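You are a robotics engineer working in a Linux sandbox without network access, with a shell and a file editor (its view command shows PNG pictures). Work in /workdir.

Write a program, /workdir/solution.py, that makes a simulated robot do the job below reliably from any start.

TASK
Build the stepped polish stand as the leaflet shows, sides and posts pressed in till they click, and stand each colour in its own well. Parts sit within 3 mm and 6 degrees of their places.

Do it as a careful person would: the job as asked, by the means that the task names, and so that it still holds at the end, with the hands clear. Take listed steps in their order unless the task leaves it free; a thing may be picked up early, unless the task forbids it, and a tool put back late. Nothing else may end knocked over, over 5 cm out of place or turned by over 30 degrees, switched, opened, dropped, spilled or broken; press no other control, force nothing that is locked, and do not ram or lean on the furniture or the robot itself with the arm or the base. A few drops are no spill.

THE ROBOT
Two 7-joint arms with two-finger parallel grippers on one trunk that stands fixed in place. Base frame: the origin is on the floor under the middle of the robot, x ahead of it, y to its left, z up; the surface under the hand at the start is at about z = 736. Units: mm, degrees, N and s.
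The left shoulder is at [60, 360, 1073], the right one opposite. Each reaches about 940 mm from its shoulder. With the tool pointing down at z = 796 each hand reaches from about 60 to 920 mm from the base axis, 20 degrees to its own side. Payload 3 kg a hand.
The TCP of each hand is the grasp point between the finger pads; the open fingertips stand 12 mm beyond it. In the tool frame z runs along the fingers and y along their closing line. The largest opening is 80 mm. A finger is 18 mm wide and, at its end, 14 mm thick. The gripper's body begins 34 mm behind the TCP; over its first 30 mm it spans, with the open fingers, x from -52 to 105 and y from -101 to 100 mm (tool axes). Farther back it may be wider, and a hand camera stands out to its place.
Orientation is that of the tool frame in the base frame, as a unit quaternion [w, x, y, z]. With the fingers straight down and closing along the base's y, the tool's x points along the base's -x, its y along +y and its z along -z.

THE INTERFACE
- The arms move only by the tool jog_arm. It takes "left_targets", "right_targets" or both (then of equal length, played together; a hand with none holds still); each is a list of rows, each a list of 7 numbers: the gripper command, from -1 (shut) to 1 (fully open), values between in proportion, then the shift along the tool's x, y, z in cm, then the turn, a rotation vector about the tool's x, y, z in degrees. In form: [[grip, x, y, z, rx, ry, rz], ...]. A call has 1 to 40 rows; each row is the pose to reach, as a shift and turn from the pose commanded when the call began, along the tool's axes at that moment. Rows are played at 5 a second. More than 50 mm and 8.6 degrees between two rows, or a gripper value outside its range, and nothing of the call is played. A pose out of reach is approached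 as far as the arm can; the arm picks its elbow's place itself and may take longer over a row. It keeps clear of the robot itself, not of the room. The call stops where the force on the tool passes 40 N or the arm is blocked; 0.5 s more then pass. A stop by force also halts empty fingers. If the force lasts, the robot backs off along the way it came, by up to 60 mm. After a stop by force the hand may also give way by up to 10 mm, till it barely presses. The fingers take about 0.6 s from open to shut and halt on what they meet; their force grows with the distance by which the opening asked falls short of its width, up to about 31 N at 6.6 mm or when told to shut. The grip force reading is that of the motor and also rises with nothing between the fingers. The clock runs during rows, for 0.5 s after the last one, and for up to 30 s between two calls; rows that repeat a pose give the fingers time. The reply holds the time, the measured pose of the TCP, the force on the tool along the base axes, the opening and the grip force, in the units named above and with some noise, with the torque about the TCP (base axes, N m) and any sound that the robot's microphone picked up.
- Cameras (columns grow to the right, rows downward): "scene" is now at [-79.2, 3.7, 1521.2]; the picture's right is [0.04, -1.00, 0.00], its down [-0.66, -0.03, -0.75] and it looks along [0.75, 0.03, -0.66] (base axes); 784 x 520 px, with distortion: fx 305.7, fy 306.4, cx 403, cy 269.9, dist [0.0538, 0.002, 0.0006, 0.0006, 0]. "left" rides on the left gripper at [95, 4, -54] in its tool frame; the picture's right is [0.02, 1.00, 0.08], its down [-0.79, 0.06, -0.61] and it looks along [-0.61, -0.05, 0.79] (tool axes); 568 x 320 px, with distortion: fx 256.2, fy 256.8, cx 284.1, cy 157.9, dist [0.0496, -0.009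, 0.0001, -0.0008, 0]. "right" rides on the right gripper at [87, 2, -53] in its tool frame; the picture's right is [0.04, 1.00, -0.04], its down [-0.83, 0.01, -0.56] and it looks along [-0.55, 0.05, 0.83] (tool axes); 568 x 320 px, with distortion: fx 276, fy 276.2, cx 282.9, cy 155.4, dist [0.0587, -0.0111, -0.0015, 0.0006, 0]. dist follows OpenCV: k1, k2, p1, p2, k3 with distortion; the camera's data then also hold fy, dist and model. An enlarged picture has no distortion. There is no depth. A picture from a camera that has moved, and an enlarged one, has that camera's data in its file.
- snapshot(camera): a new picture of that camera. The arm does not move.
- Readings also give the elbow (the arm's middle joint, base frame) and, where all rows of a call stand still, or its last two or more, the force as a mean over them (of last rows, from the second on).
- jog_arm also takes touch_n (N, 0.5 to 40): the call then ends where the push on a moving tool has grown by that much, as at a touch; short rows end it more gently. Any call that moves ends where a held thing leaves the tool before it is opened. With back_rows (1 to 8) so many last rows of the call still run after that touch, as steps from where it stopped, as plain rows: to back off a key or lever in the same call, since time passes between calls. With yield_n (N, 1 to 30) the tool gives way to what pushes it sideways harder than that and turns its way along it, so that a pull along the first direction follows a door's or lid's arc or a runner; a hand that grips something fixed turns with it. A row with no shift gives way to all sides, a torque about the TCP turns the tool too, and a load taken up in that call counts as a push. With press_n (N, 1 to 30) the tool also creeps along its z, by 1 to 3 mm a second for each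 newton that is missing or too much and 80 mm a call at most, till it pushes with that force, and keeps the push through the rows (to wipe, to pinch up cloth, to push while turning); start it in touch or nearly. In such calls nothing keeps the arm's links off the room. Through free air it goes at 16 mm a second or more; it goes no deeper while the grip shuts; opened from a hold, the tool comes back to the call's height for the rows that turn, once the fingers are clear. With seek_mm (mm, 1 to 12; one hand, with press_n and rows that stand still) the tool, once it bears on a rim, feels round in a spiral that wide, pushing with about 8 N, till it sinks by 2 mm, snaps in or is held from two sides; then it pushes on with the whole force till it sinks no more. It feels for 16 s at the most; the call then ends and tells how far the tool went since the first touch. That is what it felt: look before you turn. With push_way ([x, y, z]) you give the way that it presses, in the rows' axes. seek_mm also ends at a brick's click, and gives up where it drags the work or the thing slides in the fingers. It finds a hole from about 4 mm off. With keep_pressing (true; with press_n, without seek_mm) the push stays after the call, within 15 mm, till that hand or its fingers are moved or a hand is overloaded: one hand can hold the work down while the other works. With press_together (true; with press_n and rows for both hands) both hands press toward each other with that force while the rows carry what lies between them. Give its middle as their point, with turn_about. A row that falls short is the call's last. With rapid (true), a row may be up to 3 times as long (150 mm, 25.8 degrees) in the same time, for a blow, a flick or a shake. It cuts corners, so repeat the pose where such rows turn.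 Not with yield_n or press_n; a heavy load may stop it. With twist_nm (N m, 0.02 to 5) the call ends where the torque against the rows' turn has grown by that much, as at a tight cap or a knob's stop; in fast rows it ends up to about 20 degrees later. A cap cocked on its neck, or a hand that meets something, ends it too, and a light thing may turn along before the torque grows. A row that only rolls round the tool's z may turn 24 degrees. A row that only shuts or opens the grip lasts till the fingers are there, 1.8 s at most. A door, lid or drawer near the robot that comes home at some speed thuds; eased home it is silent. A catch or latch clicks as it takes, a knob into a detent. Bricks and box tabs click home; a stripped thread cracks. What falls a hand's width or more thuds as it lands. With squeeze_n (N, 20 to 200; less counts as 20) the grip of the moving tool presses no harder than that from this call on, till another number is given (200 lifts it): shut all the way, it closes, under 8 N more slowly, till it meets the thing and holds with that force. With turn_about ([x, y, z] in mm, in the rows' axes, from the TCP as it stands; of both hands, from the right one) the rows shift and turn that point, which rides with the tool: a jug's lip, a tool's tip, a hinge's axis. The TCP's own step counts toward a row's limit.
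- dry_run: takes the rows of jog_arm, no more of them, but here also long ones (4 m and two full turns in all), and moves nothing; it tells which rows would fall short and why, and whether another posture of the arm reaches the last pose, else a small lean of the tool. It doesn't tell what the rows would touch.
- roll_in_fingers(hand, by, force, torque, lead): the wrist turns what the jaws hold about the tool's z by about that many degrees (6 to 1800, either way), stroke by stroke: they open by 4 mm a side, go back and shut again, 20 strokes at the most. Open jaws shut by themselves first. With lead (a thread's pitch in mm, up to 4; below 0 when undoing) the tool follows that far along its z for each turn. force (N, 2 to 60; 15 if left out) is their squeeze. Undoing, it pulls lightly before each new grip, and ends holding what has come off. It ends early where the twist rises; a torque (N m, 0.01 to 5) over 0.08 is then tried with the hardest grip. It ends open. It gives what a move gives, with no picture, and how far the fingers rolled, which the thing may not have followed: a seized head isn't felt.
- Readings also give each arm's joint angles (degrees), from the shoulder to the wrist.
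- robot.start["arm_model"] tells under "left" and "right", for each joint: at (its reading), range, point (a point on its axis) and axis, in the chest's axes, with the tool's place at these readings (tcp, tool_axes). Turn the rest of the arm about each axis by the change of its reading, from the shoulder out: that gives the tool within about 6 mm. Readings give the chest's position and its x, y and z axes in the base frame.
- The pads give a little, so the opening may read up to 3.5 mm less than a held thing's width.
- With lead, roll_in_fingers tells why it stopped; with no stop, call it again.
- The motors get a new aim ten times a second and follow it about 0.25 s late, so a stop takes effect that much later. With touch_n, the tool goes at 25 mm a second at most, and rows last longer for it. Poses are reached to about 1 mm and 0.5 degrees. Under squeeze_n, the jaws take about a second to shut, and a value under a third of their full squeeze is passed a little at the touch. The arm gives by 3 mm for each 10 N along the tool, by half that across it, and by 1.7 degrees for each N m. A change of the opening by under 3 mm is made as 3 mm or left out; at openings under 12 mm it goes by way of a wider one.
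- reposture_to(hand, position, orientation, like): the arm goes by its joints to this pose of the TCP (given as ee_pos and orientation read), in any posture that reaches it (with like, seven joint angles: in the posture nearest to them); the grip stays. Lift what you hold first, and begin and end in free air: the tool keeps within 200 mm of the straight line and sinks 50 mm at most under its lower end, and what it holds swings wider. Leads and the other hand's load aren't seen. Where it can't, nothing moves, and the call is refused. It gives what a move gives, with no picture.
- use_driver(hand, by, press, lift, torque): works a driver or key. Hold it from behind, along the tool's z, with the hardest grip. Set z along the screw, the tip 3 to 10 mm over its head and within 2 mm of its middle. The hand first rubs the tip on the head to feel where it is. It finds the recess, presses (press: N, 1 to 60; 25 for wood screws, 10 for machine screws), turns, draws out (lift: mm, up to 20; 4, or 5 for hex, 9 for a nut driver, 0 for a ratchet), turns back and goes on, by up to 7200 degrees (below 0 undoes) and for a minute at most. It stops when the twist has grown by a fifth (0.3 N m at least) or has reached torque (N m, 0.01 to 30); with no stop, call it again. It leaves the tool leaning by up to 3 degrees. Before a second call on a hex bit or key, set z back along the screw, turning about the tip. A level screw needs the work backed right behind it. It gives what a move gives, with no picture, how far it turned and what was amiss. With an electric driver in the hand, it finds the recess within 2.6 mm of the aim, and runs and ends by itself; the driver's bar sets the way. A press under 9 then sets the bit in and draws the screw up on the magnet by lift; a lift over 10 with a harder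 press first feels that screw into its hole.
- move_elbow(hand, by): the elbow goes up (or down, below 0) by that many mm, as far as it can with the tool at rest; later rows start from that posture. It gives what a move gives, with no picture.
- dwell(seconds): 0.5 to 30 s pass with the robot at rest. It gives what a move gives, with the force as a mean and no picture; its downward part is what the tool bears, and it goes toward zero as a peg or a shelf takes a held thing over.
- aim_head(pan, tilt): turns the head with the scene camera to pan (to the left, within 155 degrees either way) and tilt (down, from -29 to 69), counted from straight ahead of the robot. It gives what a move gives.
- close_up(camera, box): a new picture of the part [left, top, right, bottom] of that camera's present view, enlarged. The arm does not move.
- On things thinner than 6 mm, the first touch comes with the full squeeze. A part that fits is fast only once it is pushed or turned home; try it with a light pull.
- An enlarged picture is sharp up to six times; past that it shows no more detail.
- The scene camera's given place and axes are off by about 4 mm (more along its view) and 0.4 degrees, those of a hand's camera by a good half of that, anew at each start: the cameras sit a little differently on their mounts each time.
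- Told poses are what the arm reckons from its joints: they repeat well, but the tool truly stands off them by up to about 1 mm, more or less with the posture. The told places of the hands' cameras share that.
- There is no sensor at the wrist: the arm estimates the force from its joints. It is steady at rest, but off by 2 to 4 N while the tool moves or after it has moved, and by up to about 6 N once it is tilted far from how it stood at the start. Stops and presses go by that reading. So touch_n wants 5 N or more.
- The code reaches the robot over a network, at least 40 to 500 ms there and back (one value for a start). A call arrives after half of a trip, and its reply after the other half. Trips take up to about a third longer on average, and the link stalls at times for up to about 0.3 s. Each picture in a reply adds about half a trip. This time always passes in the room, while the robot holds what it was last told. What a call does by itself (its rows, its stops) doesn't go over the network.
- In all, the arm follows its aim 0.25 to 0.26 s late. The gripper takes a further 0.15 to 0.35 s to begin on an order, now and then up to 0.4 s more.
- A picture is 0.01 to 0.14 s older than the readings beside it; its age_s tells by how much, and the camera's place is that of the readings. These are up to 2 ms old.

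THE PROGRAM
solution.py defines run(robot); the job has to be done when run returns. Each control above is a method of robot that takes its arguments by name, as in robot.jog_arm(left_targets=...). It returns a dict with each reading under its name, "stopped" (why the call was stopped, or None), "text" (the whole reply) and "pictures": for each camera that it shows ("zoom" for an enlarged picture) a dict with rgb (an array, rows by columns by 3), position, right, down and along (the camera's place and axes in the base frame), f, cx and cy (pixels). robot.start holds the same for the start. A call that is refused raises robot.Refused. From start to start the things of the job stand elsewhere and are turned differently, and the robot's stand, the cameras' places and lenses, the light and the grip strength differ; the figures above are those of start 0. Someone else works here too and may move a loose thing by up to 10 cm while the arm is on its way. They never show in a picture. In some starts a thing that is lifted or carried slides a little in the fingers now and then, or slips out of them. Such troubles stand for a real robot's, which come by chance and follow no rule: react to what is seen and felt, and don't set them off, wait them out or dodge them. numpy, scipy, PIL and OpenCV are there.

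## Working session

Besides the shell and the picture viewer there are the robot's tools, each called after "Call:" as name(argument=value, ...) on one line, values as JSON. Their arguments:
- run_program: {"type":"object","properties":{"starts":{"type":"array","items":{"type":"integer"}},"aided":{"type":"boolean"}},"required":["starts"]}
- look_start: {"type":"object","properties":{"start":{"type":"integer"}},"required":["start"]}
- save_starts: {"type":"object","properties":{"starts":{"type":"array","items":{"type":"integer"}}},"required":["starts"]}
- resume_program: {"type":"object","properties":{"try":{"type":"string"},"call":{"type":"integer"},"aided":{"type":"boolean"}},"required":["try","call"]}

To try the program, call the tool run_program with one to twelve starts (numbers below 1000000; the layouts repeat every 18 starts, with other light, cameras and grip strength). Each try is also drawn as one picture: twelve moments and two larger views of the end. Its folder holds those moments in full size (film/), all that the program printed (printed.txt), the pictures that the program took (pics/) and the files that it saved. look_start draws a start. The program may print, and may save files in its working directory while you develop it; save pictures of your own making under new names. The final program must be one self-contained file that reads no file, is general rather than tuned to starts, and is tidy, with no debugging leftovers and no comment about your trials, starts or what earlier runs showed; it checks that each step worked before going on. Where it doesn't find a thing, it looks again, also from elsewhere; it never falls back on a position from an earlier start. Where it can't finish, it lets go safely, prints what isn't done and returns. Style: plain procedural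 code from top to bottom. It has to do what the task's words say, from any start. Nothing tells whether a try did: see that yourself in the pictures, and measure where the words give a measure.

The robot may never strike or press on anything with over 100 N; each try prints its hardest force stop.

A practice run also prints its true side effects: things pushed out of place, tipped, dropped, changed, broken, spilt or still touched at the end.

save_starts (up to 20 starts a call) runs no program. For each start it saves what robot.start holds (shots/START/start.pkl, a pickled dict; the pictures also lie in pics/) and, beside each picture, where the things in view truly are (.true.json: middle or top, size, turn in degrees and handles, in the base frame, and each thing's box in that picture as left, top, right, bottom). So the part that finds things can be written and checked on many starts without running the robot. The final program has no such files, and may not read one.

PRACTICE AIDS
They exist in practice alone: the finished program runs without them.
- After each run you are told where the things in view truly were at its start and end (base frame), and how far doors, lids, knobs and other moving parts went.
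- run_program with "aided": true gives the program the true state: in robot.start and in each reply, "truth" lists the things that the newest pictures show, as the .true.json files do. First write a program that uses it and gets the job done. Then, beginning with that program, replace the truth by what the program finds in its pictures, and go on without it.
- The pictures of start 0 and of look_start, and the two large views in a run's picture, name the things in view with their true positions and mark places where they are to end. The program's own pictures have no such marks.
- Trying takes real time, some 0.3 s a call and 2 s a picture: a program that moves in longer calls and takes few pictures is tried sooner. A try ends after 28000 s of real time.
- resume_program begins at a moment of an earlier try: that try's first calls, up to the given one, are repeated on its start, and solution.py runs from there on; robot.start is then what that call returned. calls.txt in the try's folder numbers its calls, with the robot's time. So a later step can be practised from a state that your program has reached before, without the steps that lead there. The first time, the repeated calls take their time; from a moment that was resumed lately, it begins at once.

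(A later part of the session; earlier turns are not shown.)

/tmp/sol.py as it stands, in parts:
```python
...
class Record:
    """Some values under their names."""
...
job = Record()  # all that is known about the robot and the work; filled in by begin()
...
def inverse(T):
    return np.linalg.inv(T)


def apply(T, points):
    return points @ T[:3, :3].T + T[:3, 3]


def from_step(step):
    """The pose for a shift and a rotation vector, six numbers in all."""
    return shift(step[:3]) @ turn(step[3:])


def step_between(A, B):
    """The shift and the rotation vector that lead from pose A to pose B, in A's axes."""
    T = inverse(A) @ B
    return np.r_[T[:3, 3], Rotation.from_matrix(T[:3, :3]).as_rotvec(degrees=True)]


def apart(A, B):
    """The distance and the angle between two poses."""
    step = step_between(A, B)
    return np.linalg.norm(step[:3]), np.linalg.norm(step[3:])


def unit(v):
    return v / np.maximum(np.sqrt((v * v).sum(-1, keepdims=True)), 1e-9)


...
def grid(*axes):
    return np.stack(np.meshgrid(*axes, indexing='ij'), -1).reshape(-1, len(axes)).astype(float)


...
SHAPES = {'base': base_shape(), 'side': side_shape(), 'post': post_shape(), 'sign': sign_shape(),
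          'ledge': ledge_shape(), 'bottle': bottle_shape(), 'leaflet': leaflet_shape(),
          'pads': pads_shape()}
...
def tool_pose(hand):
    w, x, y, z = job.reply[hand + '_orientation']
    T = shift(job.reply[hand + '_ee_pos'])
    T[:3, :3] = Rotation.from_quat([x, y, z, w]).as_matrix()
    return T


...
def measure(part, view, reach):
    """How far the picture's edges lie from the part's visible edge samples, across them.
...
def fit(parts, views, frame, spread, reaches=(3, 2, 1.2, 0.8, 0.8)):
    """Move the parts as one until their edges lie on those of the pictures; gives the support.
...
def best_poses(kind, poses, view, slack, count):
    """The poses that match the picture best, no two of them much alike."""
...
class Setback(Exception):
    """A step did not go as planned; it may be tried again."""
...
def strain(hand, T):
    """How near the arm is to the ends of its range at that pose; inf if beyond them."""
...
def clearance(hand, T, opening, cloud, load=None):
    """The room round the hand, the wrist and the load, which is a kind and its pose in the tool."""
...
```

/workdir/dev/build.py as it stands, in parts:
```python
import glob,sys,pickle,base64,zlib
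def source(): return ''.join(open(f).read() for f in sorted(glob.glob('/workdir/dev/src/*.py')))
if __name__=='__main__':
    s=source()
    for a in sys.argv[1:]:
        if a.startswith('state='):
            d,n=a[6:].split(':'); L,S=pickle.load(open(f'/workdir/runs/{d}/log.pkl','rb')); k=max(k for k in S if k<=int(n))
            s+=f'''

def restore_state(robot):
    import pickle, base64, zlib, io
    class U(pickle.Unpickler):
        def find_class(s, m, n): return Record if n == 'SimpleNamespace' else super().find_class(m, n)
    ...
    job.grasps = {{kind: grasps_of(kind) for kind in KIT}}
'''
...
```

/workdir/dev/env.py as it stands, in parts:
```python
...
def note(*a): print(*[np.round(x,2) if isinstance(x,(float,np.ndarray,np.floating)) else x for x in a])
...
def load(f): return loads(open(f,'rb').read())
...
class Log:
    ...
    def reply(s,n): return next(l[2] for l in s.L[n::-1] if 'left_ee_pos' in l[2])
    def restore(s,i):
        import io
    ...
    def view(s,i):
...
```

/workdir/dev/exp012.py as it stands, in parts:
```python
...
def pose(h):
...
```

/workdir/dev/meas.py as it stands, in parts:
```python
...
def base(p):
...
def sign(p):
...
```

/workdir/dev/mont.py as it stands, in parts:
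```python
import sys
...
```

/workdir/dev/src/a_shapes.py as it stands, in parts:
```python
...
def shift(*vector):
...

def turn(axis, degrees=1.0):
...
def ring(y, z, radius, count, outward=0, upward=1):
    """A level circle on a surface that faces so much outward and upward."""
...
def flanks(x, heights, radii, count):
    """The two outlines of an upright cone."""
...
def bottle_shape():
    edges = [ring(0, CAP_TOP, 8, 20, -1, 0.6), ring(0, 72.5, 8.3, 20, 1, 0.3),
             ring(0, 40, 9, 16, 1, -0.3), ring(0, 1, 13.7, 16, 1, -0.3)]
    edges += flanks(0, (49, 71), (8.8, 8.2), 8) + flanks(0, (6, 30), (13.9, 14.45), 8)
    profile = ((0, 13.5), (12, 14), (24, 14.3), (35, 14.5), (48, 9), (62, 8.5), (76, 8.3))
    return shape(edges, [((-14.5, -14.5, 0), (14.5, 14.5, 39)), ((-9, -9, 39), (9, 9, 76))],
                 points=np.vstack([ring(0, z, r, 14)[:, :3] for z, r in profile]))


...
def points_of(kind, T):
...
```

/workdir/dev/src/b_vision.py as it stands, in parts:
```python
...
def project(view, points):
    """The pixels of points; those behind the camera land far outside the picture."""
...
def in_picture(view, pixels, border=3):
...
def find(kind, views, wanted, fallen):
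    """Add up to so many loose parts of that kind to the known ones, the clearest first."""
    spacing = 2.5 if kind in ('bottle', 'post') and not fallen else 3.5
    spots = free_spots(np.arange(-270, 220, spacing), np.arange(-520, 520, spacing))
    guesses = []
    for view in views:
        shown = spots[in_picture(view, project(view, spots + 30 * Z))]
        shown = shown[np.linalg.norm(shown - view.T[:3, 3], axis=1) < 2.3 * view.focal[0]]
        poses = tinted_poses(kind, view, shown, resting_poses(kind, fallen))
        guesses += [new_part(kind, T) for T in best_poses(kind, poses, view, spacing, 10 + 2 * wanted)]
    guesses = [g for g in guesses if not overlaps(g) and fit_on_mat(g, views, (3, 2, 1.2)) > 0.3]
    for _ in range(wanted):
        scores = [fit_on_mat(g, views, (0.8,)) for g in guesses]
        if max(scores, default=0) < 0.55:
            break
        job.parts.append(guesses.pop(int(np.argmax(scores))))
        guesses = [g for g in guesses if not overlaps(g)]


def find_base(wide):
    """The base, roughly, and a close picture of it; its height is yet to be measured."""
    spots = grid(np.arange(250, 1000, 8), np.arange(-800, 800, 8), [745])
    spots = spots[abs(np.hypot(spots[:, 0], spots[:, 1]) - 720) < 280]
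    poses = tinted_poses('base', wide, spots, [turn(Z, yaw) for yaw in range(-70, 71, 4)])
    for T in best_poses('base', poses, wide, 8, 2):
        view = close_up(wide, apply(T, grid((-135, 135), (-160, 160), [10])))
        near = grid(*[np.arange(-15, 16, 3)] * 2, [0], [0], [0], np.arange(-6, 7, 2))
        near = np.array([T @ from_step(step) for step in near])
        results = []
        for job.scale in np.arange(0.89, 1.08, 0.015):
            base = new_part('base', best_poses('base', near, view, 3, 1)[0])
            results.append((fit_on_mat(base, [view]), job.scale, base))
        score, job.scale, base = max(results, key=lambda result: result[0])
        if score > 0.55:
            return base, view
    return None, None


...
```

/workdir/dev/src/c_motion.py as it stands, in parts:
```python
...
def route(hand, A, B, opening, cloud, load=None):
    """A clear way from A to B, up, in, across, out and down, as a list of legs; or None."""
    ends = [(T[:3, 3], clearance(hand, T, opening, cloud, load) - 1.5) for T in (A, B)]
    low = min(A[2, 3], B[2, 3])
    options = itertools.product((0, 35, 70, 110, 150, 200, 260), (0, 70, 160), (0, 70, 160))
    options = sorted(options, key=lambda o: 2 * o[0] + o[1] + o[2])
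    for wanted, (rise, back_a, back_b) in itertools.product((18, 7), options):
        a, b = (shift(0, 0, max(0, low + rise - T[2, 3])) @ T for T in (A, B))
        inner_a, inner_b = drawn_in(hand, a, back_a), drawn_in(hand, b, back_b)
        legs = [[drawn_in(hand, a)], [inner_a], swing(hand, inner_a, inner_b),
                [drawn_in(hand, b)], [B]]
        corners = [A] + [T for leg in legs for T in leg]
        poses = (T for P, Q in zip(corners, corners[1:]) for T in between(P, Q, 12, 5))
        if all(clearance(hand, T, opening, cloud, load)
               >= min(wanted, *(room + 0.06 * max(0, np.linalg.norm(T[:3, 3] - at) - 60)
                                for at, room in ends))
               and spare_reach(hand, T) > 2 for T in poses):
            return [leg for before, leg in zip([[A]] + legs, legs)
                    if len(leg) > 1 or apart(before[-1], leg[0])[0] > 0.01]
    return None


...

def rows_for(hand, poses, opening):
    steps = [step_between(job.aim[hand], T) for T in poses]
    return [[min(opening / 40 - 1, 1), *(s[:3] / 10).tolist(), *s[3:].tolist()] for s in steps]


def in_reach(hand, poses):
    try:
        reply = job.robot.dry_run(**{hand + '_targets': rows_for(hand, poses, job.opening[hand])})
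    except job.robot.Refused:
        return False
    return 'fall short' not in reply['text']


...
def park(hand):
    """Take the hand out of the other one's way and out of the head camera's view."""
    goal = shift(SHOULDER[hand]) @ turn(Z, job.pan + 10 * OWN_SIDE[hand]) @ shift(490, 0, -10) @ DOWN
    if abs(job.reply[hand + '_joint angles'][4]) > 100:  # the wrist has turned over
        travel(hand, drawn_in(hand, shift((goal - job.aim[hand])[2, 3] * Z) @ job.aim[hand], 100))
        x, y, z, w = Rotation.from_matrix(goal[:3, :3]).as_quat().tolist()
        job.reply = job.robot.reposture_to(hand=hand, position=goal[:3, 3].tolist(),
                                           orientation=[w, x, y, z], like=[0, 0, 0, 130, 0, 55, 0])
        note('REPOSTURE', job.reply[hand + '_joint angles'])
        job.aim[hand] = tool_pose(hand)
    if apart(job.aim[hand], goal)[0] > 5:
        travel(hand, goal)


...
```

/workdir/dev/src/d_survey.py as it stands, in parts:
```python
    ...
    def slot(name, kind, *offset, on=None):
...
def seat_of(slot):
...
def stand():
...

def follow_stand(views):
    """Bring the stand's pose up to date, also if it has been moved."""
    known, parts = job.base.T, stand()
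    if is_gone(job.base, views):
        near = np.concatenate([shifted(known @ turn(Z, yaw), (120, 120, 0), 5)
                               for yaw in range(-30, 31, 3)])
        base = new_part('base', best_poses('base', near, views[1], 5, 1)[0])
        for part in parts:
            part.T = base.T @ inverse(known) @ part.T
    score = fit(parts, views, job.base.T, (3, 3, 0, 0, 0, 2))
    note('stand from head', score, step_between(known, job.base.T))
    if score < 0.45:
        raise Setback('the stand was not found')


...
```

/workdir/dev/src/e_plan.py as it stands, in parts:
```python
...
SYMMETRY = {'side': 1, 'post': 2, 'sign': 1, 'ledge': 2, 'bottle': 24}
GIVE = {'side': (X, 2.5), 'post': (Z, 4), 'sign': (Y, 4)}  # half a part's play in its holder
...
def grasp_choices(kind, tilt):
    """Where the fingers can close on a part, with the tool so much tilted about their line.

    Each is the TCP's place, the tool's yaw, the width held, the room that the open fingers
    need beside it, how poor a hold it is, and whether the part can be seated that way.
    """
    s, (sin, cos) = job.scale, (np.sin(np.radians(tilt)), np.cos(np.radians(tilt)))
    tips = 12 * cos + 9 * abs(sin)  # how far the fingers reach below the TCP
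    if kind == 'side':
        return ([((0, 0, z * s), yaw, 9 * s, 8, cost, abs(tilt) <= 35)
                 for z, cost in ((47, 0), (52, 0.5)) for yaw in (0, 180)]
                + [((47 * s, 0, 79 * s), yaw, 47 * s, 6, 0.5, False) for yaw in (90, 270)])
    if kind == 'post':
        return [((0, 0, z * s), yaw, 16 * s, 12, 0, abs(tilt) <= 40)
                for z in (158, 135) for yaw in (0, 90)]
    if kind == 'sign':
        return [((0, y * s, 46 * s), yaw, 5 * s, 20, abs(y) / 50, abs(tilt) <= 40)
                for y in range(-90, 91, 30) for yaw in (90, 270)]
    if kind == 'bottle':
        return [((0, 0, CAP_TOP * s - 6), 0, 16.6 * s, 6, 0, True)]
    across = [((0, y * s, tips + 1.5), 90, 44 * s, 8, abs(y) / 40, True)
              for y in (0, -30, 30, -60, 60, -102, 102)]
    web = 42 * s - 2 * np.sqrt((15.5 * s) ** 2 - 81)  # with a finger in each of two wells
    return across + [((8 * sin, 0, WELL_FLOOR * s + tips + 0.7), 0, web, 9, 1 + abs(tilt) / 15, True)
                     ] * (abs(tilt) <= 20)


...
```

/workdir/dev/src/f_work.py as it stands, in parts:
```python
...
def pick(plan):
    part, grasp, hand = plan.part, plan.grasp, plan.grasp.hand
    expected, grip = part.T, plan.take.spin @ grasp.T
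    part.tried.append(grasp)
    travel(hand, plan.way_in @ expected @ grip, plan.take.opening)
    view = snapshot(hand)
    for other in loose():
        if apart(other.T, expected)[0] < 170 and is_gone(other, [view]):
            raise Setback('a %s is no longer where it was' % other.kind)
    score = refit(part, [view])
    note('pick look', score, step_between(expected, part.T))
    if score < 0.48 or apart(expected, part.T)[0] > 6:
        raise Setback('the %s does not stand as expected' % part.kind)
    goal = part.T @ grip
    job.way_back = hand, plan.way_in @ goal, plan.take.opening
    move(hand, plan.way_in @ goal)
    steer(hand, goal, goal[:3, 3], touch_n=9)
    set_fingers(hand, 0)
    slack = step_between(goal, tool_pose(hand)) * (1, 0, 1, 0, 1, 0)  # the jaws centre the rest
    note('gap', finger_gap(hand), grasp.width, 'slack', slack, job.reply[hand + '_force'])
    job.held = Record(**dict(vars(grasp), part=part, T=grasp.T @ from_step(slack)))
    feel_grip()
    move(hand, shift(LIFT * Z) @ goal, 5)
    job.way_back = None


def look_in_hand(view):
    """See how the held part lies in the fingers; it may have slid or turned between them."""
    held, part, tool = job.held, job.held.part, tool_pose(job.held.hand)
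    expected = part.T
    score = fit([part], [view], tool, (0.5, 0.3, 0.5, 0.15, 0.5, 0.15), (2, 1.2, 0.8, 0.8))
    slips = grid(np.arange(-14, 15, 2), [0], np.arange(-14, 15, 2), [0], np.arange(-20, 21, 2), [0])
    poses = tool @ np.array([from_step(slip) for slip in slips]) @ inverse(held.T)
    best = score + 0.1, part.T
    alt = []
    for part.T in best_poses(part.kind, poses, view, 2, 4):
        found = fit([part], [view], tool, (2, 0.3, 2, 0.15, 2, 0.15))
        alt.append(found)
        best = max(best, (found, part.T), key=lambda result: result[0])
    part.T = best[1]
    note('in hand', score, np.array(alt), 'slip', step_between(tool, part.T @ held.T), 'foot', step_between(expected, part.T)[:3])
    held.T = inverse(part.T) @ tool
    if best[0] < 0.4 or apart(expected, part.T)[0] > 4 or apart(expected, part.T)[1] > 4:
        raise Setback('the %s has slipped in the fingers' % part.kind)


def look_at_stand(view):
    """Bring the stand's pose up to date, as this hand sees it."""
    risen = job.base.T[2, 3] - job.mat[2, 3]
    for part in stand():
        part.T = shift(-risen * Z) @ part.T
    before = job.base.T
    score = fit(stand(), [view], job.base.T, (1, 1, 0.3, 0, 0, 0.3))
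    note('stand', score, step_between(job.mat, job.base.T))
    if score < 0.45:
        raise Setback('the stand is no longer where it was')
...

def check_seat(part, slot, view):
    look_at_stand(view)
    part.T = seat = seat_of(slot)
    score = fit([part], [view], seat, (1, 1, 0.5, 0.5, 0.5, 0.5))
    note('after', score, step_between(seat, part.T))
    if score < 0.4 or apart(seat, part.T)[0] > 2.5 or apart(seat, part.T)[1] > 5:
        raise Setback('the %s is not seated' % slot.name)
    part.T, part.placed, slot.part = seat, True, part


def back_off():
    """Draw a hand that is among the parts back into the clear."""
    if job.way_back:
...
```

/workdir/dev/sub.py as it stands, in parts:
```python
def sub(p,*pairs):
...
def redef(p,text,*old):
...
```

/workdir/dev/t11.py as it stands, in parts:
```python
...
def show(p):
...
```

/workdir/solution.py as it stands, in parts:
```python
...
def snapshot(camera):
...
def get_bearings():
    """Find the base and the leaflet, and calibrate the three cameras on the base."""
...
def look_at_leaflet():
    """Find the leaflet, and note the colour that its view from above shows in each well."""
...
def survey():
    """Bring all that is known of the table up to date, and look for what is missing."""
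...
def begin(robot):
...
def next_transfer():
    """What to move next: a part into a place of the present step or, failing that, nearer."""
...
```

View /tmp/m.png

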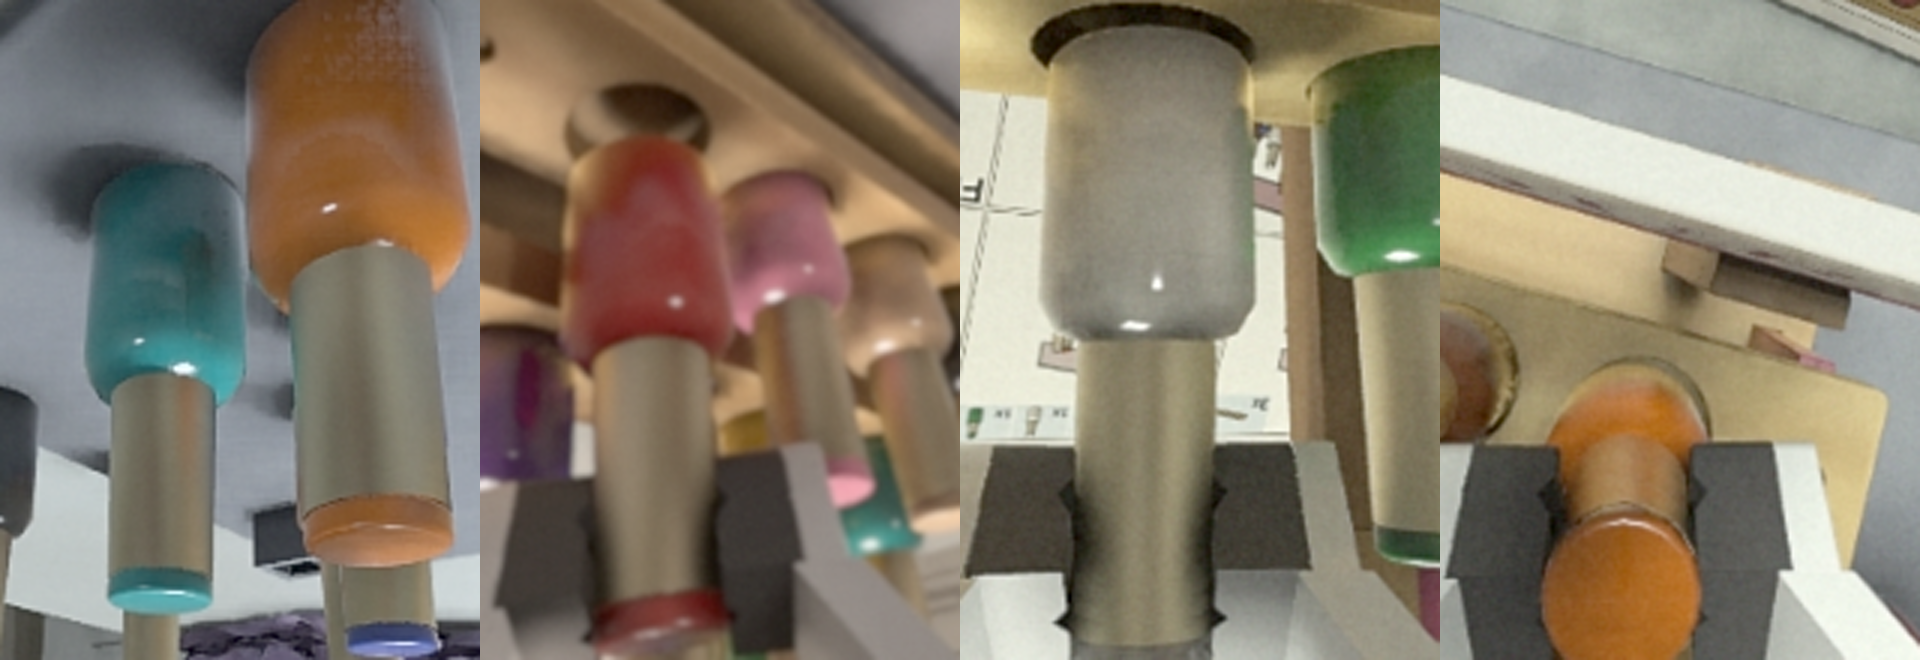

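```bash
cd /workdir/dev && cat > cases.py <<'E'
from env import *
BAD={('020_start1',n) for n in (512,520,575,584,672)}|{('020_start2',n) for n in (600,764,834)}
def in_hand_cases(runs,kinds=None):
    for d in runs:
        G=Log(d)
        for i,n in enumerate(G.pics):
            if G.L[n][0]!='snapshot' or (d,n) in BAD: continue
            G.restore(i)
            if job.held and G.L[n][1]['camera']==job.held.hand and (not kinds or job.held.part.kind in kinds):
                v=G.view(i); job.held.part.T=tool_pose(job.held.hand)@inverse(job.held.T)
                yield d,n,v
E
cat > t17.py <<'E'
from cases import *
full=SHAPES['bottle'].edges.copy()
groups={'top':(0,20),'band':(20,40),'neck':(40,56),'foot':(56,72),'cap':(72,88),'body':(88,104)}
acc={g:[] for g in groups}
for d,n,v in in_hand_cases(['020_start1','020_start2','019_start2','016_start0'],['bottle']):
    p=job.held.part; SHAPES['bottle'].edges=full; tool=tool_pose(job.held.hand)
    sc=fit([p],[v],tool,(0.7,0.3,0.7,0.15,0.5,0.15),(2,1.2,0.8,0.8)); out=[]
    for g,(a,b) in groups.items():
        SHAPES['bottle'].edges=full[a:b]; pts,ac,off,px=measure(p,v,1.5); ok=np.isfinite(off)
        loc=apply(inverse(p.T),pts); al=ac@p.T[:3,:3]; rad=(unit(loc*(1,1,0))*al).sum(1)
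        acc[g]+=list(np.c_[rad,al[:,2],off][ok]); out.append('%s %d/%d'%(g,(abs(off[ok])<.55).sum(),len(off)))
    print(d,n,job.held.hand,'tilt %.0f %.2f'%(np.degrees(np.arcsin(job.held.T[2,0])),sc),*out)
for g,A in acc.items():
    A=np.array(A); w=np.ones(len(A))
    for _ in range(10):
        x=np.linalg.lstsq(np.vstack([A[:,:2]*w[:,None],np.eye(2)*.5]),np.r_[A[:,2]*w,0,0],rcond=None)[0]; r=A[:,2]-A[:,:2]@x; w=1/np.hypot(1,r/.3)
    print(g,'dr,dz',x,'mad',np.median(abs(r)).round(2),len(A))
E
python3 t17.py
```

```text
020_start1 489 right tilt 20 0.77 top 12/12 band 8/11 neck 0/0 foot 0/0 cap 5/8 body 0/0
020_start1 529 right tilt 10 0.56 top 8/10 band 6/10 neck 5/5 foot 3/3 cap 2/9 body 8/16
020_start1 537 right tilt 12 0.80 top 9/9 band 6/10 neck 5/5 foot 3/3 cap 5/8 body 16/16
020_start1 554 right tilt 30 0.80 top 17/17 band 6/11 neck 0/0 foot 0/0 cap 8/10 body 10/14
020_start1 594 right tilt 20 0.70 top 6/10 band 9/10 neck 2/3 foot 0/1 cap 3/9 body 16/16
020_start1 613 right tilt 30 0.60 top 9/14 band 7/10 neck 1/1 foot 0/0 cap 1/6 body 6/13
020_start1 710 right tilt 20 0.77 top 10/11 band 10/10 neck 0/0 foot 0/0 cap 6/6 body 0/0
020_start1 785 right tilt -20 0.73 top 6/10 band 9/9 neck 7/7 foot 5/5 cap 6/12 body 10/16
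020_start1 805 right tilt -20 0.83 top 9/11 band 9/9 neck 7/7 foot 5/5 cap 7/13 body 15/16
020_start1 827 right tilt -10 0.85 top 11/11 band 9/9 neck 7/7 foot 4/5 cap 9/13 body 15/16
020_start1 849 right tilt -10 0.88 top 11/11 band 8/9 neck 7/7 foot 5/5 cap 9/14 body 14/16
020_start1 869 right tilt -10 0.82 top 11/11 band 7/9 neck 7/7 foot 4/5 cap 9/14 body 10/16
020_start1 891 right tilt -20 0.78 top 8/11 band 8/9 neck 7/7 foot 4/5 cap 8/11 body 14/16
020_start1 911 right tilt -10 0.82 top 10/11 band 9/9 neck 7/7 foot 5/5 cap 9/13 body 11/16
020_start2 348 right tilt -30 0.77 top 7/10 band 9/9 neck 7/7 foot 4/6 cap 10/12 body 13/16
020_start2 368 right tilt -30 0.65 top 7/10 band 5/9 neck 4/7 foot 5/6 cap 5/10 body 12/16
020_start2 395 left tilt 30 0.86 top 17/20 band 11/12 neck 0/0 foot 0/0 cap 5/8 body 10/13
020_start2 420 right tilt -30 0.85 top 10/10 band 8/9 neck 7/7 foot 5/6 cap 8/10 body 12/16
020_start2 440 left tilt -20 0.91 top 9/11 band 8/9 neck 7/7 foot 5/5 cap 12/14 body 15/16
020_start2 465 right tilt -30 0.77 top 7/9 band 9/9 neck 6/7 foot 6/6 cap 7/10 body 10/16
020_start2 486 right tilt -10 0.81 top 4/5 band 10/10 neck 6/6 foot 3/5 cap 9/12 body 13/16
020_start2 506 right tilt -10 0.75 top 4/5 band 9/9 neck 6/6 foot 5/5 cap 8/10 body 9/16
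020_start2 526 right tilt -20 0.66 top 5/8 band 7/9 neck 7/7 foot 3/5 cap 6/10 body 11/16
020_start2 550 right tilt -20 0.69 top 4/6 band 9/9 neck 6/7 foot 5/5 cap 7/12 body 9/16
020_start2 570 right tilt -20 0.75 top 4/4 band 6/9 neck 6/7 foot 4/5 cap 8/11 body 11/16
020_start2 592 right tilt -20 0.53 top 3/4 band 9/9 neck 7/7 foot 3/5 cap 6/12 body 3/16
019_start2 363 right tilt -30 0.75 top 0/0 band 7/7 neck 7/7 foot 3/6 cap 7/12 body 15/16Traceback (most recent call last):
  File "/workdir/dev/t17.py", line 5, in <module>
    for d,n,v in in_hand_cases(['020_start1','020_start2','019_start2','016_start0'],['bottle']):
                 ~~~~~~~~~~~~~^^^^^^^^^^^^^^^^^^^^^^^^^^^^^^^^^^^^^^^^^^^^^^^^^^^^^^^^^^^^^^^^^^
  File "/workdir/dev/cases.py", line 10, in in_hand_cases
    v=G.view(i); job.held.part.T=tool_pose(job.held.hand)@inverse(job.held.T)
                                                                  ^^^^^^^^^^
AttributeError: 'Record' object has no attribute 'T'
```

```bash
cd /workdir/dev && sed -i "s/,'016_start0'\]/]/" t17.py && python3 t17.py | tail -6
```

```text
top dr,dz [0.09 0.09] mad 0.2 261
band dr,dz [ 0.   -0.05] mad 0.16 253
neck dr,dz [-0.14 -0.27] mad 0.1 144
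foot dr,dz [0.18 0.29] mad 0.15 105
cap dr,dz [0.16 0.  ] mad 0.32 282
body dr,dz [0.15 0.  ] mad 0.28 392
```

```bash
cd /workdir/dev && cat > t18.py <<'E'
from cases import *
import env
def telling(part, view, tool):
    _, across, offset, pixel = measure(part, view, 0.8)
    hits = abs(np.nan_to_num(offset, nan=9)) < np.hypot(0.8 * pixel, 0.4)
    w = np.sqrt(1.001 - (across @ tool[:3, 1])**2)
    m = abs(across @ tool[:3, 1]) < 0.85
    return hits.sum()/(len(hits)+4), (hits*w).sum()/(w.sum()+3), hits[m].sum()/(m.sum()+3), (hits*w).sum(), w.sum()
slips = grid(np.arange(-14, 15, 2), [0], np.arange(-14, 15, 2), [0], np.arange(-20, 21, 2), [0])
SL=np.array([from_step(slip) for slip in slips])
def cands(view):
    held, part, tool = job.held, job.held.part, tool_pose(job.held.hand)
    fit([part], [view], tool, (0.7, 0.3, 0.7, 0.15, 0.5, 0.15), (2, 1.2, 0.8, 0.8))
    out=[(part.T,telling(part,view,tool))]
    for part.T in best_poses(part.kind, tool @ SL @ inverse(held.T), view, 2, 6):
        fit([part], [view], tool, (2, 0.3, 2, 0.15, 2, 0.15)); out.append((part.T,telling(part,view,tool)))
    return out
rng=np.random.default_rng(0); R=[]
for d,n,v in in_hand_cases(['020_start1','020_start2','019_start2','020_start7']):
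    held=job.held; p=held.part; tool=tool_pose(held.hand); H=held.T
    fit([p],[v],tool,(0.7,0.3,0.7,0.15,0.3,0.15),(2,1.2,0.8,0.8)); true=p.T
    for k in range(6):
        s=np.zeros(6)
        if k: s[:3]=tool[2,:3]*rng.uniform(0,8)*(1,0,1)+(rng.uniform(-3,3),0,0); s[4]=rng.uniform(-9,9)*(k>2)
        held.T=H@from_step(-s); p.T=exp=tool@inverse(held.T)
        R.append((d,n,p.kind,np.degrees(np.arcsin(H[2,0])),k,[(np.hypot(*step_between(true,T)[:2]),step_between(true,T)[2],apart(true,T)[1],*apart(exp,T),*sc) for T,sc in cands(v)]))
pickle.dump(R,open('/tmp/t18.pkl','wb'))
E
time python3 t18.py; cat > t18b.py <<'E'
import pickle,numpy as np,collections
R=pickle.load(open('/tmp/t18.pkl','rb'))
for col in (5,6,7):
  for margin,pen in ((.05,0),(.1,0),(.15,0),(.05,.005),(.05,.01),(.03,.015),(.05,.02)):
    c=collections.Counter(); t=collections.Counter()
    for d,n,kind,tilt,k,C in R:
        C=np.array(C); m=C[:,col]-pen*C[:,4]-margin*(np.arange(len(C))>0); b=C[m.argmax()]
        key=(kind[:3],min(k,1)); t[key]+=1; c[key]+=b[0]>(2.5 if k else 1) or abs(b[1])>2
    print(col,margin,pen,' '.join(f'{a}{b}:{c[a,b]}/{t[a,b]}' for a,b in sorted(t)))
E
python3 t18b.py
```

```text
5 0.05 0 bot0:5/27 bot1:58/135 led0:0/9 led1:3/45 pos0:2/6 pos1:23/30 sid0:1/17 sid1:11/85 sig0:0/4 sig1:15/20
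5 0.1 0 bot0:4/27 bot1:57/135 led0:0/9 led1:3/45 pos0:1/6 pos1:24/30 sid0:0/17 sid1:10/85 sig0:0/4 sig1:15/20
5 0.15 0 bot0:2/27 bot1:66/135 led0:0/9 led1:3/45 pos0:0/6 pos1:24/30 sid0:0/17 sid1:16/85 sig0:0/4 sig1:15/20
5 0.05 0.005 bot0:4/27 bot1:55/135 led0:0/9 led1:3/45 pos0:2/6 pos1:23/30 sid0:0/17 sid1:9/85 sig0:0/4 sig1:15/20
5 0.05 0.01 bot0:4/27 bot1:54/135 led0:0/9 led1:3/45 pos0:2/6 pos1:23/30 sid0:0/17 sid1:9/85 sig0:0/4 sig1:14/20
5 0.03 0.015 bot0:4/27 bot1:53/135 led0:0/9 led1:3/45 pos0:4/6 pos1:23/30 sid0:0/17 sid1:7/85 sig0:0/4 sig1:15/20
5 0.05 0.02 bot0:3/27 bot1:52/135 led0:0/9 led1:3/45 pos0:2/6 pos1:22/30 sid0:0/17 sid1:7/85 sig0:0/4 sig1:15/20
6 0.05 0 bot0:2/27 bot1:43/135 led0:0/9 led1:3/45 pos0:2/6 pos1:24/30 sid0:2/17 sid1:10/85 sig0:2/4 sig1:16/20
6 0.1 0 bot0:1/27 bot1:44/135 led0:0/9 led1:3/45 pos0:2/6 pos1:24/30 sid0:2/17 sid1:9/85 sig0:1/4 sig1:15/20
6 0.15 0 bot0:1/27 bot1:45/135 led0:0/9 led1:3/45 pos0:1/6 pos1:24/30 sid0:0/17 sid1:9/85 sig0:1/4 sig1:15/20
6 0.05 0.005 bot0:2/27 bot1:43/135 led0:0/9 led1:3/45 pos0:2/6 pos1:24/30 sid0:2/17 sid1:10/85 sig0:2/4 sig1:15/20
6 0.05 0.01 bot0:2/27 bot1:42/135 led0:0/9 led1:3/45 pos0:2/6 pos1:24/30 sid0:2/17 sid1:9/85 sig0:2/4 sig1:15/20
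6 0.03 0.015 bot0:2/27 bot1:41/135 led0:0/9 led1:3/45 pos0:2/6 pos1:22/30 sid0:2/17 sid1:9/85 sig0:2/4 sig1:15/20
6 0.05 0.02 bot0:2/27 bot1:42/135 led0:0/9 led1:3/45 pos0:2/6 pos1:23/30 sid0:1/17 sid1:7/85 sig0:0/4 sig1:15/20
7 0.05 0 bot0:2/27 bot1:39/135 led0:0/9 led1:3/45 pos0:4/6 pos1:25/30 sid0:2/17 sid1:12/85 sig0:2/4 sig1:13/20
7 0.1 0 bot0:2/27 bot1:41/135 led0:0/9 led1:3/45 pos0:2/6 pos1:25/30 sid0:2/17 sid1:12/85 sig0:1/4 sig1:13/20
7 0.15 0 bot0:1/27 bot1:43/135 led0:0/9 led1:3/45 pos0:1/6 pos1:25/30 sid0:2/17 sid1:11/85 sig0:1/4 sig1:13/20
7 0.05 0.005 bot0:2/27 bot1:41/135 led0:0/9 led1:3/45 pos0:3/6 pos1:23/30 sid0:1/17 sid1:10/85 sig0:2/4 sig1:13/20
7 0.05 0.01 bot0:2/27 bot1:42/135 led0:0/9 led1:3/45 pos0:3/6 pos1:23/30 sid0:1/17 sid1:10/85 sig0:2/4 sig1:13/20
7 0.03 0.015 bot0:2/27 bot1:42/135 led0:0/9 led1:3/45 pos0:3/6 pos1:23/30 sid0:1/17 sid1:10/85 sig0:2/4 sig1:13/20
7 0.05 0.02 bot0:2/27 bot1:47/135 led0:0/9 led1:3/45 pos0:3/6 pos1:23/30 sid0:1/17 sid1:10/85 sig0:2/4 sig1:13/20
real	2m10.457s
user	2m7.697s
sys	0m1.889s
```

```bash
cd /workdir/dev
cp -r src src_020 && python3 - <<'E'
from sub import *
sub('a_shapes.py',("ring(0, 40, 9, 16, 1, -0.3), ring(0, 1, 13.7, 16, 1, -0.3)]","ring(0, 39.8, 8.9, 16, 1, -0.3), ring(0, 1.2, 13.8, 16, 1, -0.3)]"),
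 ("flanks(0, (49, 71), (8.8, 8.2), 8) + flanks(0, (6, 30), (13.9, 14.45), 8)","flanks(0, (49, 71), (8.9, 8.3), 7) + flanks(0, (6, 30), (14, 14.55), 7)"))
redef('b_vision.py','''
def edges_confirmed(parts, views, blind=0 * Z):
    """How many of the parts' edge samples the pictures confirm, and how many they could show.

    A sample counts the less, the more its edge lies across the blind direction.
    """
    hits = shown = 0
    for part, view in itertools.product(parts, views):
        _, across, offset, pixel = measure(part, view, 0.8)
        weight = np.sqrt(1.001 - (across @ blind) ** 2)
        hits += weight[abs(np.nan_to_num(offset, nan=9)) < np.hypot(0.8 * pixel, 0.4)].sum()
        shown += weight.sum()
    return hits, shown


def support(parts, views, blind=0 * Z):
    hits, shown = edges_confirmed(parts, views, blind)
    return hits / (shown + 4)


def refuted(parts, views):
    """Whether the pictures show the parts' place without them."""
    hits, shown = edges_confirmed(parts, views)
    return hits + 5 < 0.47 * shown
''')
redef('b_vision.py','''
def fit_on_mat(parts, views, reaches=(3, 2, 1.2, 0.8, 0.8), rise=0.0):
    middle = points_of(parts[0].kind, parts[0].T).mean(0)
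    return fit(parts, views, shift(middle), (3, 3, rise, 0, 0, 5), reaches)


def carry_along(parts, T):
    """Give the first of the parts that pose; the others go with it."""
    change = T @ inverse(parts[0].T)
    for part in parts:
        part.T = change @ part.T


def refit(parts, views, rise=0.0):
    """Fit known parts anew, as one; they may stand some millimetres off. Gives the support."""
    kind, known, results = parts[0].kind, parts[0].T, []
    near = shifted(known, (7.5, 7.5, 0), 1.5)
    others = (T for view in views if in_picture(view, project(view, points_of(kind, known))).any()
              for T in best_poses(kind, near, view, 1.2, 3))
    for start in itertools.chain([known], others):
        carry_along(parts, start)
        score = fit_on_mat(parts, views, rise=rise)
        results.append((score - 0.01 * apart(known, parts[0].T)[0], parts[0].T))
        if score > 0.85:
            break
    score, T = max(results, key=lambda result: result[0])
    carry_along(parts, T)
    return score


def is_gone(part, views):
    """Whether a loose part has left its place; a small but clear shift is followed."""
    known = part.T
    score, gone = refit([part], views), refuted([part], views)
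    if score < 0.6 or apart(known, part.T)[0] < 2.5:
        part.T = known
    if gone: note('   weak', part.kind, known[:3, 3], score)
    return gone


def shifted(T, spans, spacing):
    """The pose, shifted to all points of a grid that spans so far each way."""
    offsets = grid(*(np.arange(-span, span + 0.1, spacing) for span in spans))
    poses = np.tile(T, (len(offsets), 1, 1))
    poses[:, :3, 3] += offsets
    return poses
''')
sub('b_vision.py',("fit_on_mat(g, views","fit_on_mat([g], views"),("fit_on_mat(base, [view])","fit_on_mat([base], [view])"))
redef('c_motion.py','''
def rows_for(hand, poses, opening):
    """The rows that lead through the poses; their turns go on counting past a half turn."""
    rows, before = [], np.zeros(6)
    for T in poses:
        step = step_between(job.aim[hand], T)
        if np.linalg.norm(step[3:] - before[3:]) > 180:
            step[3:] -= 360 * unit(step[3:])
        rows.append([min(opening / 40 - 1, 1), *(step[:3] / 10).tolist(), *step[3:].tolist()])
        before = step
    return rows
''')
sub('c_motion.py',("key=lambda o: 2 * o[0] + o[1] + o[2])","key=lambda o: 2 * abs(o[0] - 70 * bool(load)) + o[1] + o[2])"),
("    if abs(job.reply[hand + '_joint angles'][4]) > 100:  # the wrist has turned over\n","    if max(map(abs, job.reply[hand + '_joint angles'][0:5:2])) > 100:  # the arm has wound up\n"))
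E
grep -n "is_gone\|refit\|edges_confirmed" src/*.py
```

```text
src/b_vision.py:204:def edges_confirmed(parts, views, blind=0 * Z):
src/b_vision.py:219:    hits, shown = edges_confirmed(parts, views, blind)
src/b_vision.py:225:    hits, shown = edges_confirmed(parts, views)
src/b_vision.py:259:def refit(parts, views, rise=0.0):
src/b_vision.py:276:def is_gone(part, views):
src/b_vision.py:279:    score, gone = refit([part], views), refuted([part], views)
src/d_survey.py:116:    if is_gone(job.base, views):
src/d_survey.py:134:                 if part not in loose() or part is held or not is_gone(part, views)]
src/f_work.py:36:        if apart(other.T, expected)[0] < 170 and is_gone(other, [view]):
src/f_work.py:38:    score = refit(part, [view])
```

```bash
cd /workdir/dev && python3 - <<'E'
from sub import *
redef('e_plan.py','''
def view_barred(grasp, T, cloud):
    """Whether something stands between the hand's camera and the part that it holds at that pose."""
    eye = (T @ grasp.T @ job.mount[grasp.hand])[:3, 3] + 20 * Z
    sight = T[:3, 3] + 40 * Z - eye
    shares = np.clip((cloud - eye) @ sight / (sight @ sight), 0, 0.75)
    return (((cloud - eye - shares[:, None] * sight) ** 2).sum(1) < 100).any()


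def holds_at(kind, T, cloud, grasps, taking=False):
    """For each of the grasps, the two easiest ways to hold a part at that pose.

    A way is a spin of the part: one that leaves it as it is or, when it is taken, one that the
    closing fingers may give it.
    """
    spins = [(turn(Z, 360 * k / SYMMETRY[kind]), 0) for k in range(SYMMETRY[kind])]
    if taking and kind in GIVE:
        axis, play = GIVE[kind]
        spins = [(spin @ turn(axis, k * play), 1.2 * abs(k)) for spin, _ in spins for k in range(-2, 3)]
    table = {}
    for grasp in grasps:
        ways = []
        for spin, cost in spins:
            cost += grasp.cost / 2 + strain(grasp.hand, T @ spin @ grasp.T)
            room = cost < np.inf and clearance(grasp.hand, T @ spin @ grasp.T, grasp.opening, cloud)
            if room > 1:
                ways.append(Record(cost=cost + 5 / room + 2 * view_barred(grasp, T @ spin, cloud),
                                   spin=spin, opening=grasp.opening + np.clip(room - 3, 0, 3)))
        if ways:
            table[grasp] = sorted(ways, key=lambda way: way.cost)[:2]
    return table
''')
sub('e_plan.py',("16.6 * s, 6, 0, True)]","16.6 * s, 6, max(0, tilt) / 25, True)]"))
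redef('d_survey.py','''
def follow_stand(views):
    """Bring the stand's pose up to date, also if it has been moved."""
    known = job.base.T
    score = refit(stand(), views)
    if score < 0.55:
        near = [shifted(known @ turn(Z, yaw), (120, 120, 0), 5) for yaw in range(-30, 31, 3)]
        carry_along(stand(), best_poses('base', np.concatenate(near), views[1], 5, 1)[0])
        score = refit(stand(), views)
    note('stand from head', score, step_between(known, job.base.T))
    if score < 0.45:
        carry_along(stand(), known)
        raise Setback('the stand was not found')
''')
sub('f_work.py',("    score = refit(part, [view])\n","    score = refit([part], [view], 0.3)\n"),
("    if score < 0.48 or apart(expected, part.T)[0] > 6:","    if score < 0.45 or apart(expected, part.T)[0] > 6:"))
redef('f_work.py','''
def look_in_hand(view):
    """See how the held part lies in the fingers; it may have slid or turned between them."""
    held, part, tool = job.held, job.held.part, tool_pose(job.held.hand)
    expected = part.T
    fit([part], [view], tool, (0.5, 0.3, 0.5, 0.15, 0.5, 0.15), (2, 1.2, 0.8, 0.8))
    results = [(support([part], [view], tool[:3, 1]) + 0.15, part.T)]
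    slips = grid(np.arange(-14, 15, 2), [0], np.arange(-14, 15, 2), [0], np.arange(-20, 21, 2), [0])
    poses = tool @ np.array([from_step(slip) for slip in slips]) @ inverse(held.T)
    for part.T in best_poses(part.kind, poses, view, 2, 6):
        fit([part], [view], tool, (2, 0.3, 2, 0.15, 2, 0.15))
        score = support([part], [view], tool[:3, 1])
        if score > 0.55:
            results.append((score - 0.01 * apart(expected, part.T)[1], part.T))
    part.T = max(results, key=lambda result: result[0])[1]
    note('in hand', results[0][0] - 0.15, np.array([r[0] for r in results[1:]]), 'slip', step_between(tool, part.T @ held.T), 'foot', step_between(expected, part.T)[:3])
    held.T = inverse(part.T) @ tool
    if max(apart(expected, part.T)) > 4:
        raise Setback('the %s has slipped in the fingers' % part.kind)


def look_at_stand(view):
    """Bring the stand's pose up to date, as this hand sees it."""
    carry_along(stand(), shift(0, 0, job.mat[2, 3] - job.base.T[2, 3]) @ job.base.T)
    score = refit(stand(), [view], 0.3)
    note('stand', score, step_between(job.mat, job.base.T))
    if score < 0.45:
        raise Setback('the stand is no longer where it was')
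''')
redef('f_work.py','''
def check_seat(part, slot, view):
    part.placed, slot.part = True, part
    look_at_stand(view)
    seat = seat_of(slot)
    score = fit([part], [view], seat, (1, 1, 0.5, 0.5, 0.5, 0.5))
    note('after', score, step_between(seat, part.T))
    amiss = refuted([part], [view]) or apart(seat, part.T)[0] > 2.5 or apart(seat, part.T)[1] > 5
    part.T = seat
    if amiss:
        raise Setback('the %s does not look seated' % slot.name)
''')
E
(python3 t11.py 20 0 1 2 3 5 7 9 > /tmp/a.txt &  python3 t11.py 20 10 11 12 13 14 15 16 17 > /tmp/b.txt; wait); cat /tmp/a.txt /tmp/b.txt | sed 's/bott://g'
```

```text
== 0 2 side:r2.4/t25/w8/y0/r76,32 side>:r2.4/t25/w44/y0/r52,68 side:r0.8/t5/w8/y0/r115,73 post:r2.8/t40/w15/y0/r83,17 post:r1.1/t25/w15/y0/r99,49 sign:l2.7/t30/w5/y0/r34,19 ledg:l1.5/t0/w41/y0/r238,89 ledg:l2.1/t0/w17/y0/r161,54 ledg:l5.7/t40/w41/y95/r92,84 l1.6/t30 l2.2/t30 r2.2/t30 r2.0/t30 r1.1/t20 r1.8/t20 r1.4/t20 r1.2/t20 r0.9/t10 r1.6/t20 r1.4/t20 r1.1/t20  22s
== 1 -12 sign>:r11.1/t35/w5/y-87/r5,267 side:r1.7/t10/w9/y0/r117,87 side:r2.5/t5/w9/y0/r174,178 post:r0.7/t15/w15/y0/r219,53 post:r0.5/t5/w15/y0/r126,91 sign:r0.8/t10/w5/y0/r191,56 ledg:l1.9/t10/w43/y0/r182,45 ledg:l3.4/t15/w17/y0/r142,39 ledg:l7.8/t20/w17/y0/r93,13 r2.0/t30 r1.9/t30 r2.8/t30 r2.6/t30 r0.7/t10 r1.7/t20 r1.4/t10 r1.1/t20 r0.7/t10 r1.7/t20 r1.5/t10 r1.1/t10  23s
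== 2 3 side:r3.4/t15/w9/y0/r69,19 side:r4.4/t5/w9/y0/r8,88 post:r4.8/t30/w15/y0/r170,7 post:r2.0/t25/w15/y0/r19,61 sign:l1.3/t25/w5/y0/r59,39 ledg:l1.5/t0/w42/y0/r273,119 ledg:l2.0/t0/w17/y0/r195,83 ledg:l5.6/t40/w42/y97/r109,111 r1.9/t30 l2.0/t30 r1.9/t30 r1.9/t30 r0.9/t20 r1.8/t20 r1.6/t10 r1.1/t20 r0.7/t20 r1.7/t20 r1.4/t20 r1.1/t20  21s
== 3 3 side:r5.7/t5/w9/y0/r8,87 side:r6.0/t15/w9/y0/r69,17 post:r4.1/t35/w16/y0/r168,10 post:r1.1/t20/w16/y0/r72,41 sign:l2.0/t20/w5/y0/r52,20 ledg:l1.4/t0/w44/y0/r277,113 ledg:l2.0/t0/w17/y0/r209,75 ledg:l5.0/t20/w17/y0/r170,94 l2.2/t30 r2.9/t30 r2.1/t30 l2.3/t30 l0.7/t20 r1.7/t30 r1.3/t20 r1.1/t10 r0.7/t20 r1.7/t30 r1.3/t20 r1.0/t10  19s
== 5 2 side:r4.4/t15/w9/y0/r63,9 side:r5.5/t5/w9/y0/r10,82 post:r4.5/t35/w16/y0/r175,6 post:r1.1/t20/w16/y0/r81,39 sign:l1.8/t20/w5/y0/r57,24 ledg:l1.4/t0/w43/y0/r273,116 ledg:l2.0/t0/w17/y0/r208,78 ledg:l5.7/t40/w43/y100/r71,103 l2.3/t30 r2.1/t30 r1.9/t30 r1.7/t30 r1.0/t20 r1.7/t30 r1.3/t20 r1.1/t10 r0.7/t20 r1.7/t30 r1.3/t20 r1.0/t20  21s
== 7 12 side:r4.6/t15/w9/y0/r32,60 side>:l3.6/t30/w45/y0/r18,182 side:l0.5/t5/w9/y0/r127,194 post:r4.1/t30/w15/y0/r135,15 post>:r1.5/t30/w15/y0/r50,157 post:l0.4/t0/w15/y0/r220,92 sign:l0.5/t5/w5/y0/r115,68 ledg:l1.4/t0/w42/y0/r253,176 ledg:l1.9/t0/w17/y0/r177,140 ledg:l5.6/t40/w42/y98/r311,170 l2.4/t30 l2.6/t30 r3.4/t30 r2.0/t30 l1.5/t20 r1.7/t30 l1.5/t10 l1.2/t10 r1.1/t20 r1.8/t20 r1.4/t20 r1.1/t20  26s
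== 9 -7 sign>:l4.7/t10/w5/y0/r7,163 side:r2.3/t15/w9/y0/r126,76 side:r2.4/t10/w9/y0/r92,163 post:r1.0/t20/w15/y0/r202,42 post:r0.6/t10/w15/y0/r106,78 sign:r1.0/t20/w5/y0/r203,43 ledg:l1.6/t5/w42/y0/r218,61 ledg:l2.9/t5/w17/y0/r163,31 ledg:l6.4/t40/w42/y98/r42,43 r1.7/t30 r1.9/t30 r1.9/t30 r2.0/t30 r0.8/t10 r1.7/t20 r1.5/t10 r1.2/t10 r0.7/t10 r1.7/t20 r1.4/t20 r1.1/t10  23s
== 10 13 side>:r2.7/t30/w46/y0/r30,78 side:l0.4/t5/w9/y0/r229,157 FAIL no way was found to fetch the right side 5s
== 11 14 side>:l2.1/t25/w46/y0/r42,193 side:l0.5/t5/w9/y0/r97,161 side>:l7.1/t45/w46/y0/r6,76 side:l1.2/t10/w9/y0/r259,82 post>:r1.5/t30/w16/y0/r53,131 post:l0.5/t10/w16/y0/r176,90 post>:r3.3/t40/w16/y0/r17,125 post:l0.8/t20/w16/y0/r245,57 sign:l0.8/t15/w5/y0/r78,48 ledg:l1.4/t0/w43/y0/r227,145 ledg:l1.9/t0/w17/y0/r149,108 ledg:l5.7/t20/w17/y0/r225,127 l5.0/t20 l2.2/t30 l5.4/t40 l2.8/t30 l1.3/t10 r2.4/t40 r2.0/t30 r1.9/t30 l0.7/t10 r1.6/t30 l1.4/t20 r1.2/t20  27s
== 12 -8 sign>:l3.6/t0/w5/y0/r7,145 side:r1.9/t15/w8/y0/r126,67 side:r4.2/t10/w8/y0/r77,155 post:r1.6/t30/w15/y0/r125,57 post:r0.6/t10/w15/y0/r112,73 sign:r1.0/t20/w5/y0/r192,39 ledg:l1.6/t5/w41/y0/r192,59 ledg:l2.9/t10/w17/y0/r142,45 FAIL no way was found to fetch the top ledge 13s
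== 13 -10 sign>:l5.1/t20/w5/y0/r7,132 side:r2.4/t5/w9/y0/r80,62 side>:r1.7/t0/w45/y0/r138,167 side:r0.8/t5/w9/y0/r132,161 post:r0.9/t15/w15/y0/r200,40 post:r0.5/t5/w15/y0/r90,75 sign:r1.2/t5/w5/y0/r224,33 ledg:l1.7/t10/w42/y0/r174,50 ledg:l3.3/t10/w17/y0/r141,29 ledg:l7.7/t40/w42/y98/r25,20 r1.2/t30 r1.9/t30 l3.2/t30 r2.4/t30 r0.7/t10 r1.7/t20 r1.3/t20 r1.1/t10 r0.7/t20 r1.9/t20 r1.4/t10 r1.1/t10  24s
== 14 14 side>:l1.9/t20/w45/y0/r44,219 side:l0.5/t5/w9/y0/r132,198 side>:l3.4/t35/w45/y0/r28,233 side:l1.0/t5/w9/y0/r132,102 post:r3.0/t35/w15/y0/r104,18 post>:r1.8/t35/w15/y0/r45,258 post:l0.4/t5/w15/y0/r120,104 sign:l0.6/t15/w5/y0/r135,89 ledg:l1.4/t0/w42/y0/r253,178 ledg:l1.9/t0/w17/y0/r183,143 ledg:l5.6/t40/w42/y97/r298,176 l2.5/t30 r4.1/t30 r2.5/t30 r1.8/t30 l0.9/t10 r2.2/t30 r1.9/t20 r1.3/t20 l0.7/t10 l1.9/t0 l1.4/t10 r1.1/t20  27s
== 15 5 side:r2.8/t15/w9/y0/r34,87 side>:r2.6/t25/w46/y0/r34,181 side:l0.5/t5/w9/y0/r142,122 post:r1.4/t25/w16/y0/r115,31 post>:r1.4/t20/w16/y0/r55,204 post:l0.6/t15/w16/y0/r175,68 sign:l1.7/t25/w5/y0/r61,25 ledg:l1.5/t0/w43/y0/r123,106 ledg:l2.0/t0/w17/y0/r264,70 ledg:l5.7/t40/w43/y99/r229,97 l1.7/t30 r2.3/t30 l2.2/t30 r1.7/t30 l0.9/t20 l1.7/t30 r1.4/t20 r1.3/t20 r0.9/t20 l1.8/t20 r1.4/t20 r1.0/t20  23s
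== 16 -2 side:r2.3/t20/w9/y0/r74,28 side:r4.4/t10/w9/y0/r28,107 post:r3.9/t35/w16/y0/r183,14 post:r1.1/t15/w16/y0/r73,35 sign:l7.7/t30/w5/y59/r8,5 ledg:l1.5/t5/w43/y0/r202,83 ledg:l2.4/t0/w17/y0/r131,37 ledg:l5.3/t20/w17/y0/r131,57 r1.7/t30 r1.9/t30 r2.0/t30 r2.9/t30 r0.8/t20 l1.5/t30 r1.5/t10 r1.0/t10 r0.8/t10 r1.7/t20 r1.3/t20 r1.0/t20  17s
== 17 10 side:r3.6/t15/w9/y0/r25,77 side>:r2.9/t30/w46/y0/r33,85 side:l0.4/t5/w9/y0/r154,178 post:r2.2/t25/w16/y0/r111,19 post>:r1.1/t20/w16/y0/r67,224 post:l0.4/t5/w16/y0/r172,91 sign:l0.6/t10/w5/y0/r97,57 ledg:l1.4/t0/w43/y0/r247,160 ledg:l1.9/t0/w17/y0/r160,124 ledg:l5.6/t40/w43/y100/r294,152 r2.1/t40 l2.8/t30 r2.3/t30 r2.2/t30 r1.3/t30 r1.7/t30 l1.5/t20 r1.2/t20 r0.9/t20 r1.5/t30 r1.3/t20 r1.0/t20  25s
```

```bash
cd /workdir/dev && cat > exp021.py <<'E'
def run(robot):
    begin(robot)
    get_bearings()
    survey()
    look_at_leaflet()
    snapshot('scene')
    plan = next_transfer()
    note('PLAN', plan.part.kind, plan.cost)
E
python3 build.py exp021 debug && python3 -c "import ast;ast.parse(open('../solution.py').read())" && python3 -m pyflakes ../solution.py 2>&1 | head
```

```text
1629 lines
python3.13: No module named pyflakes
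```

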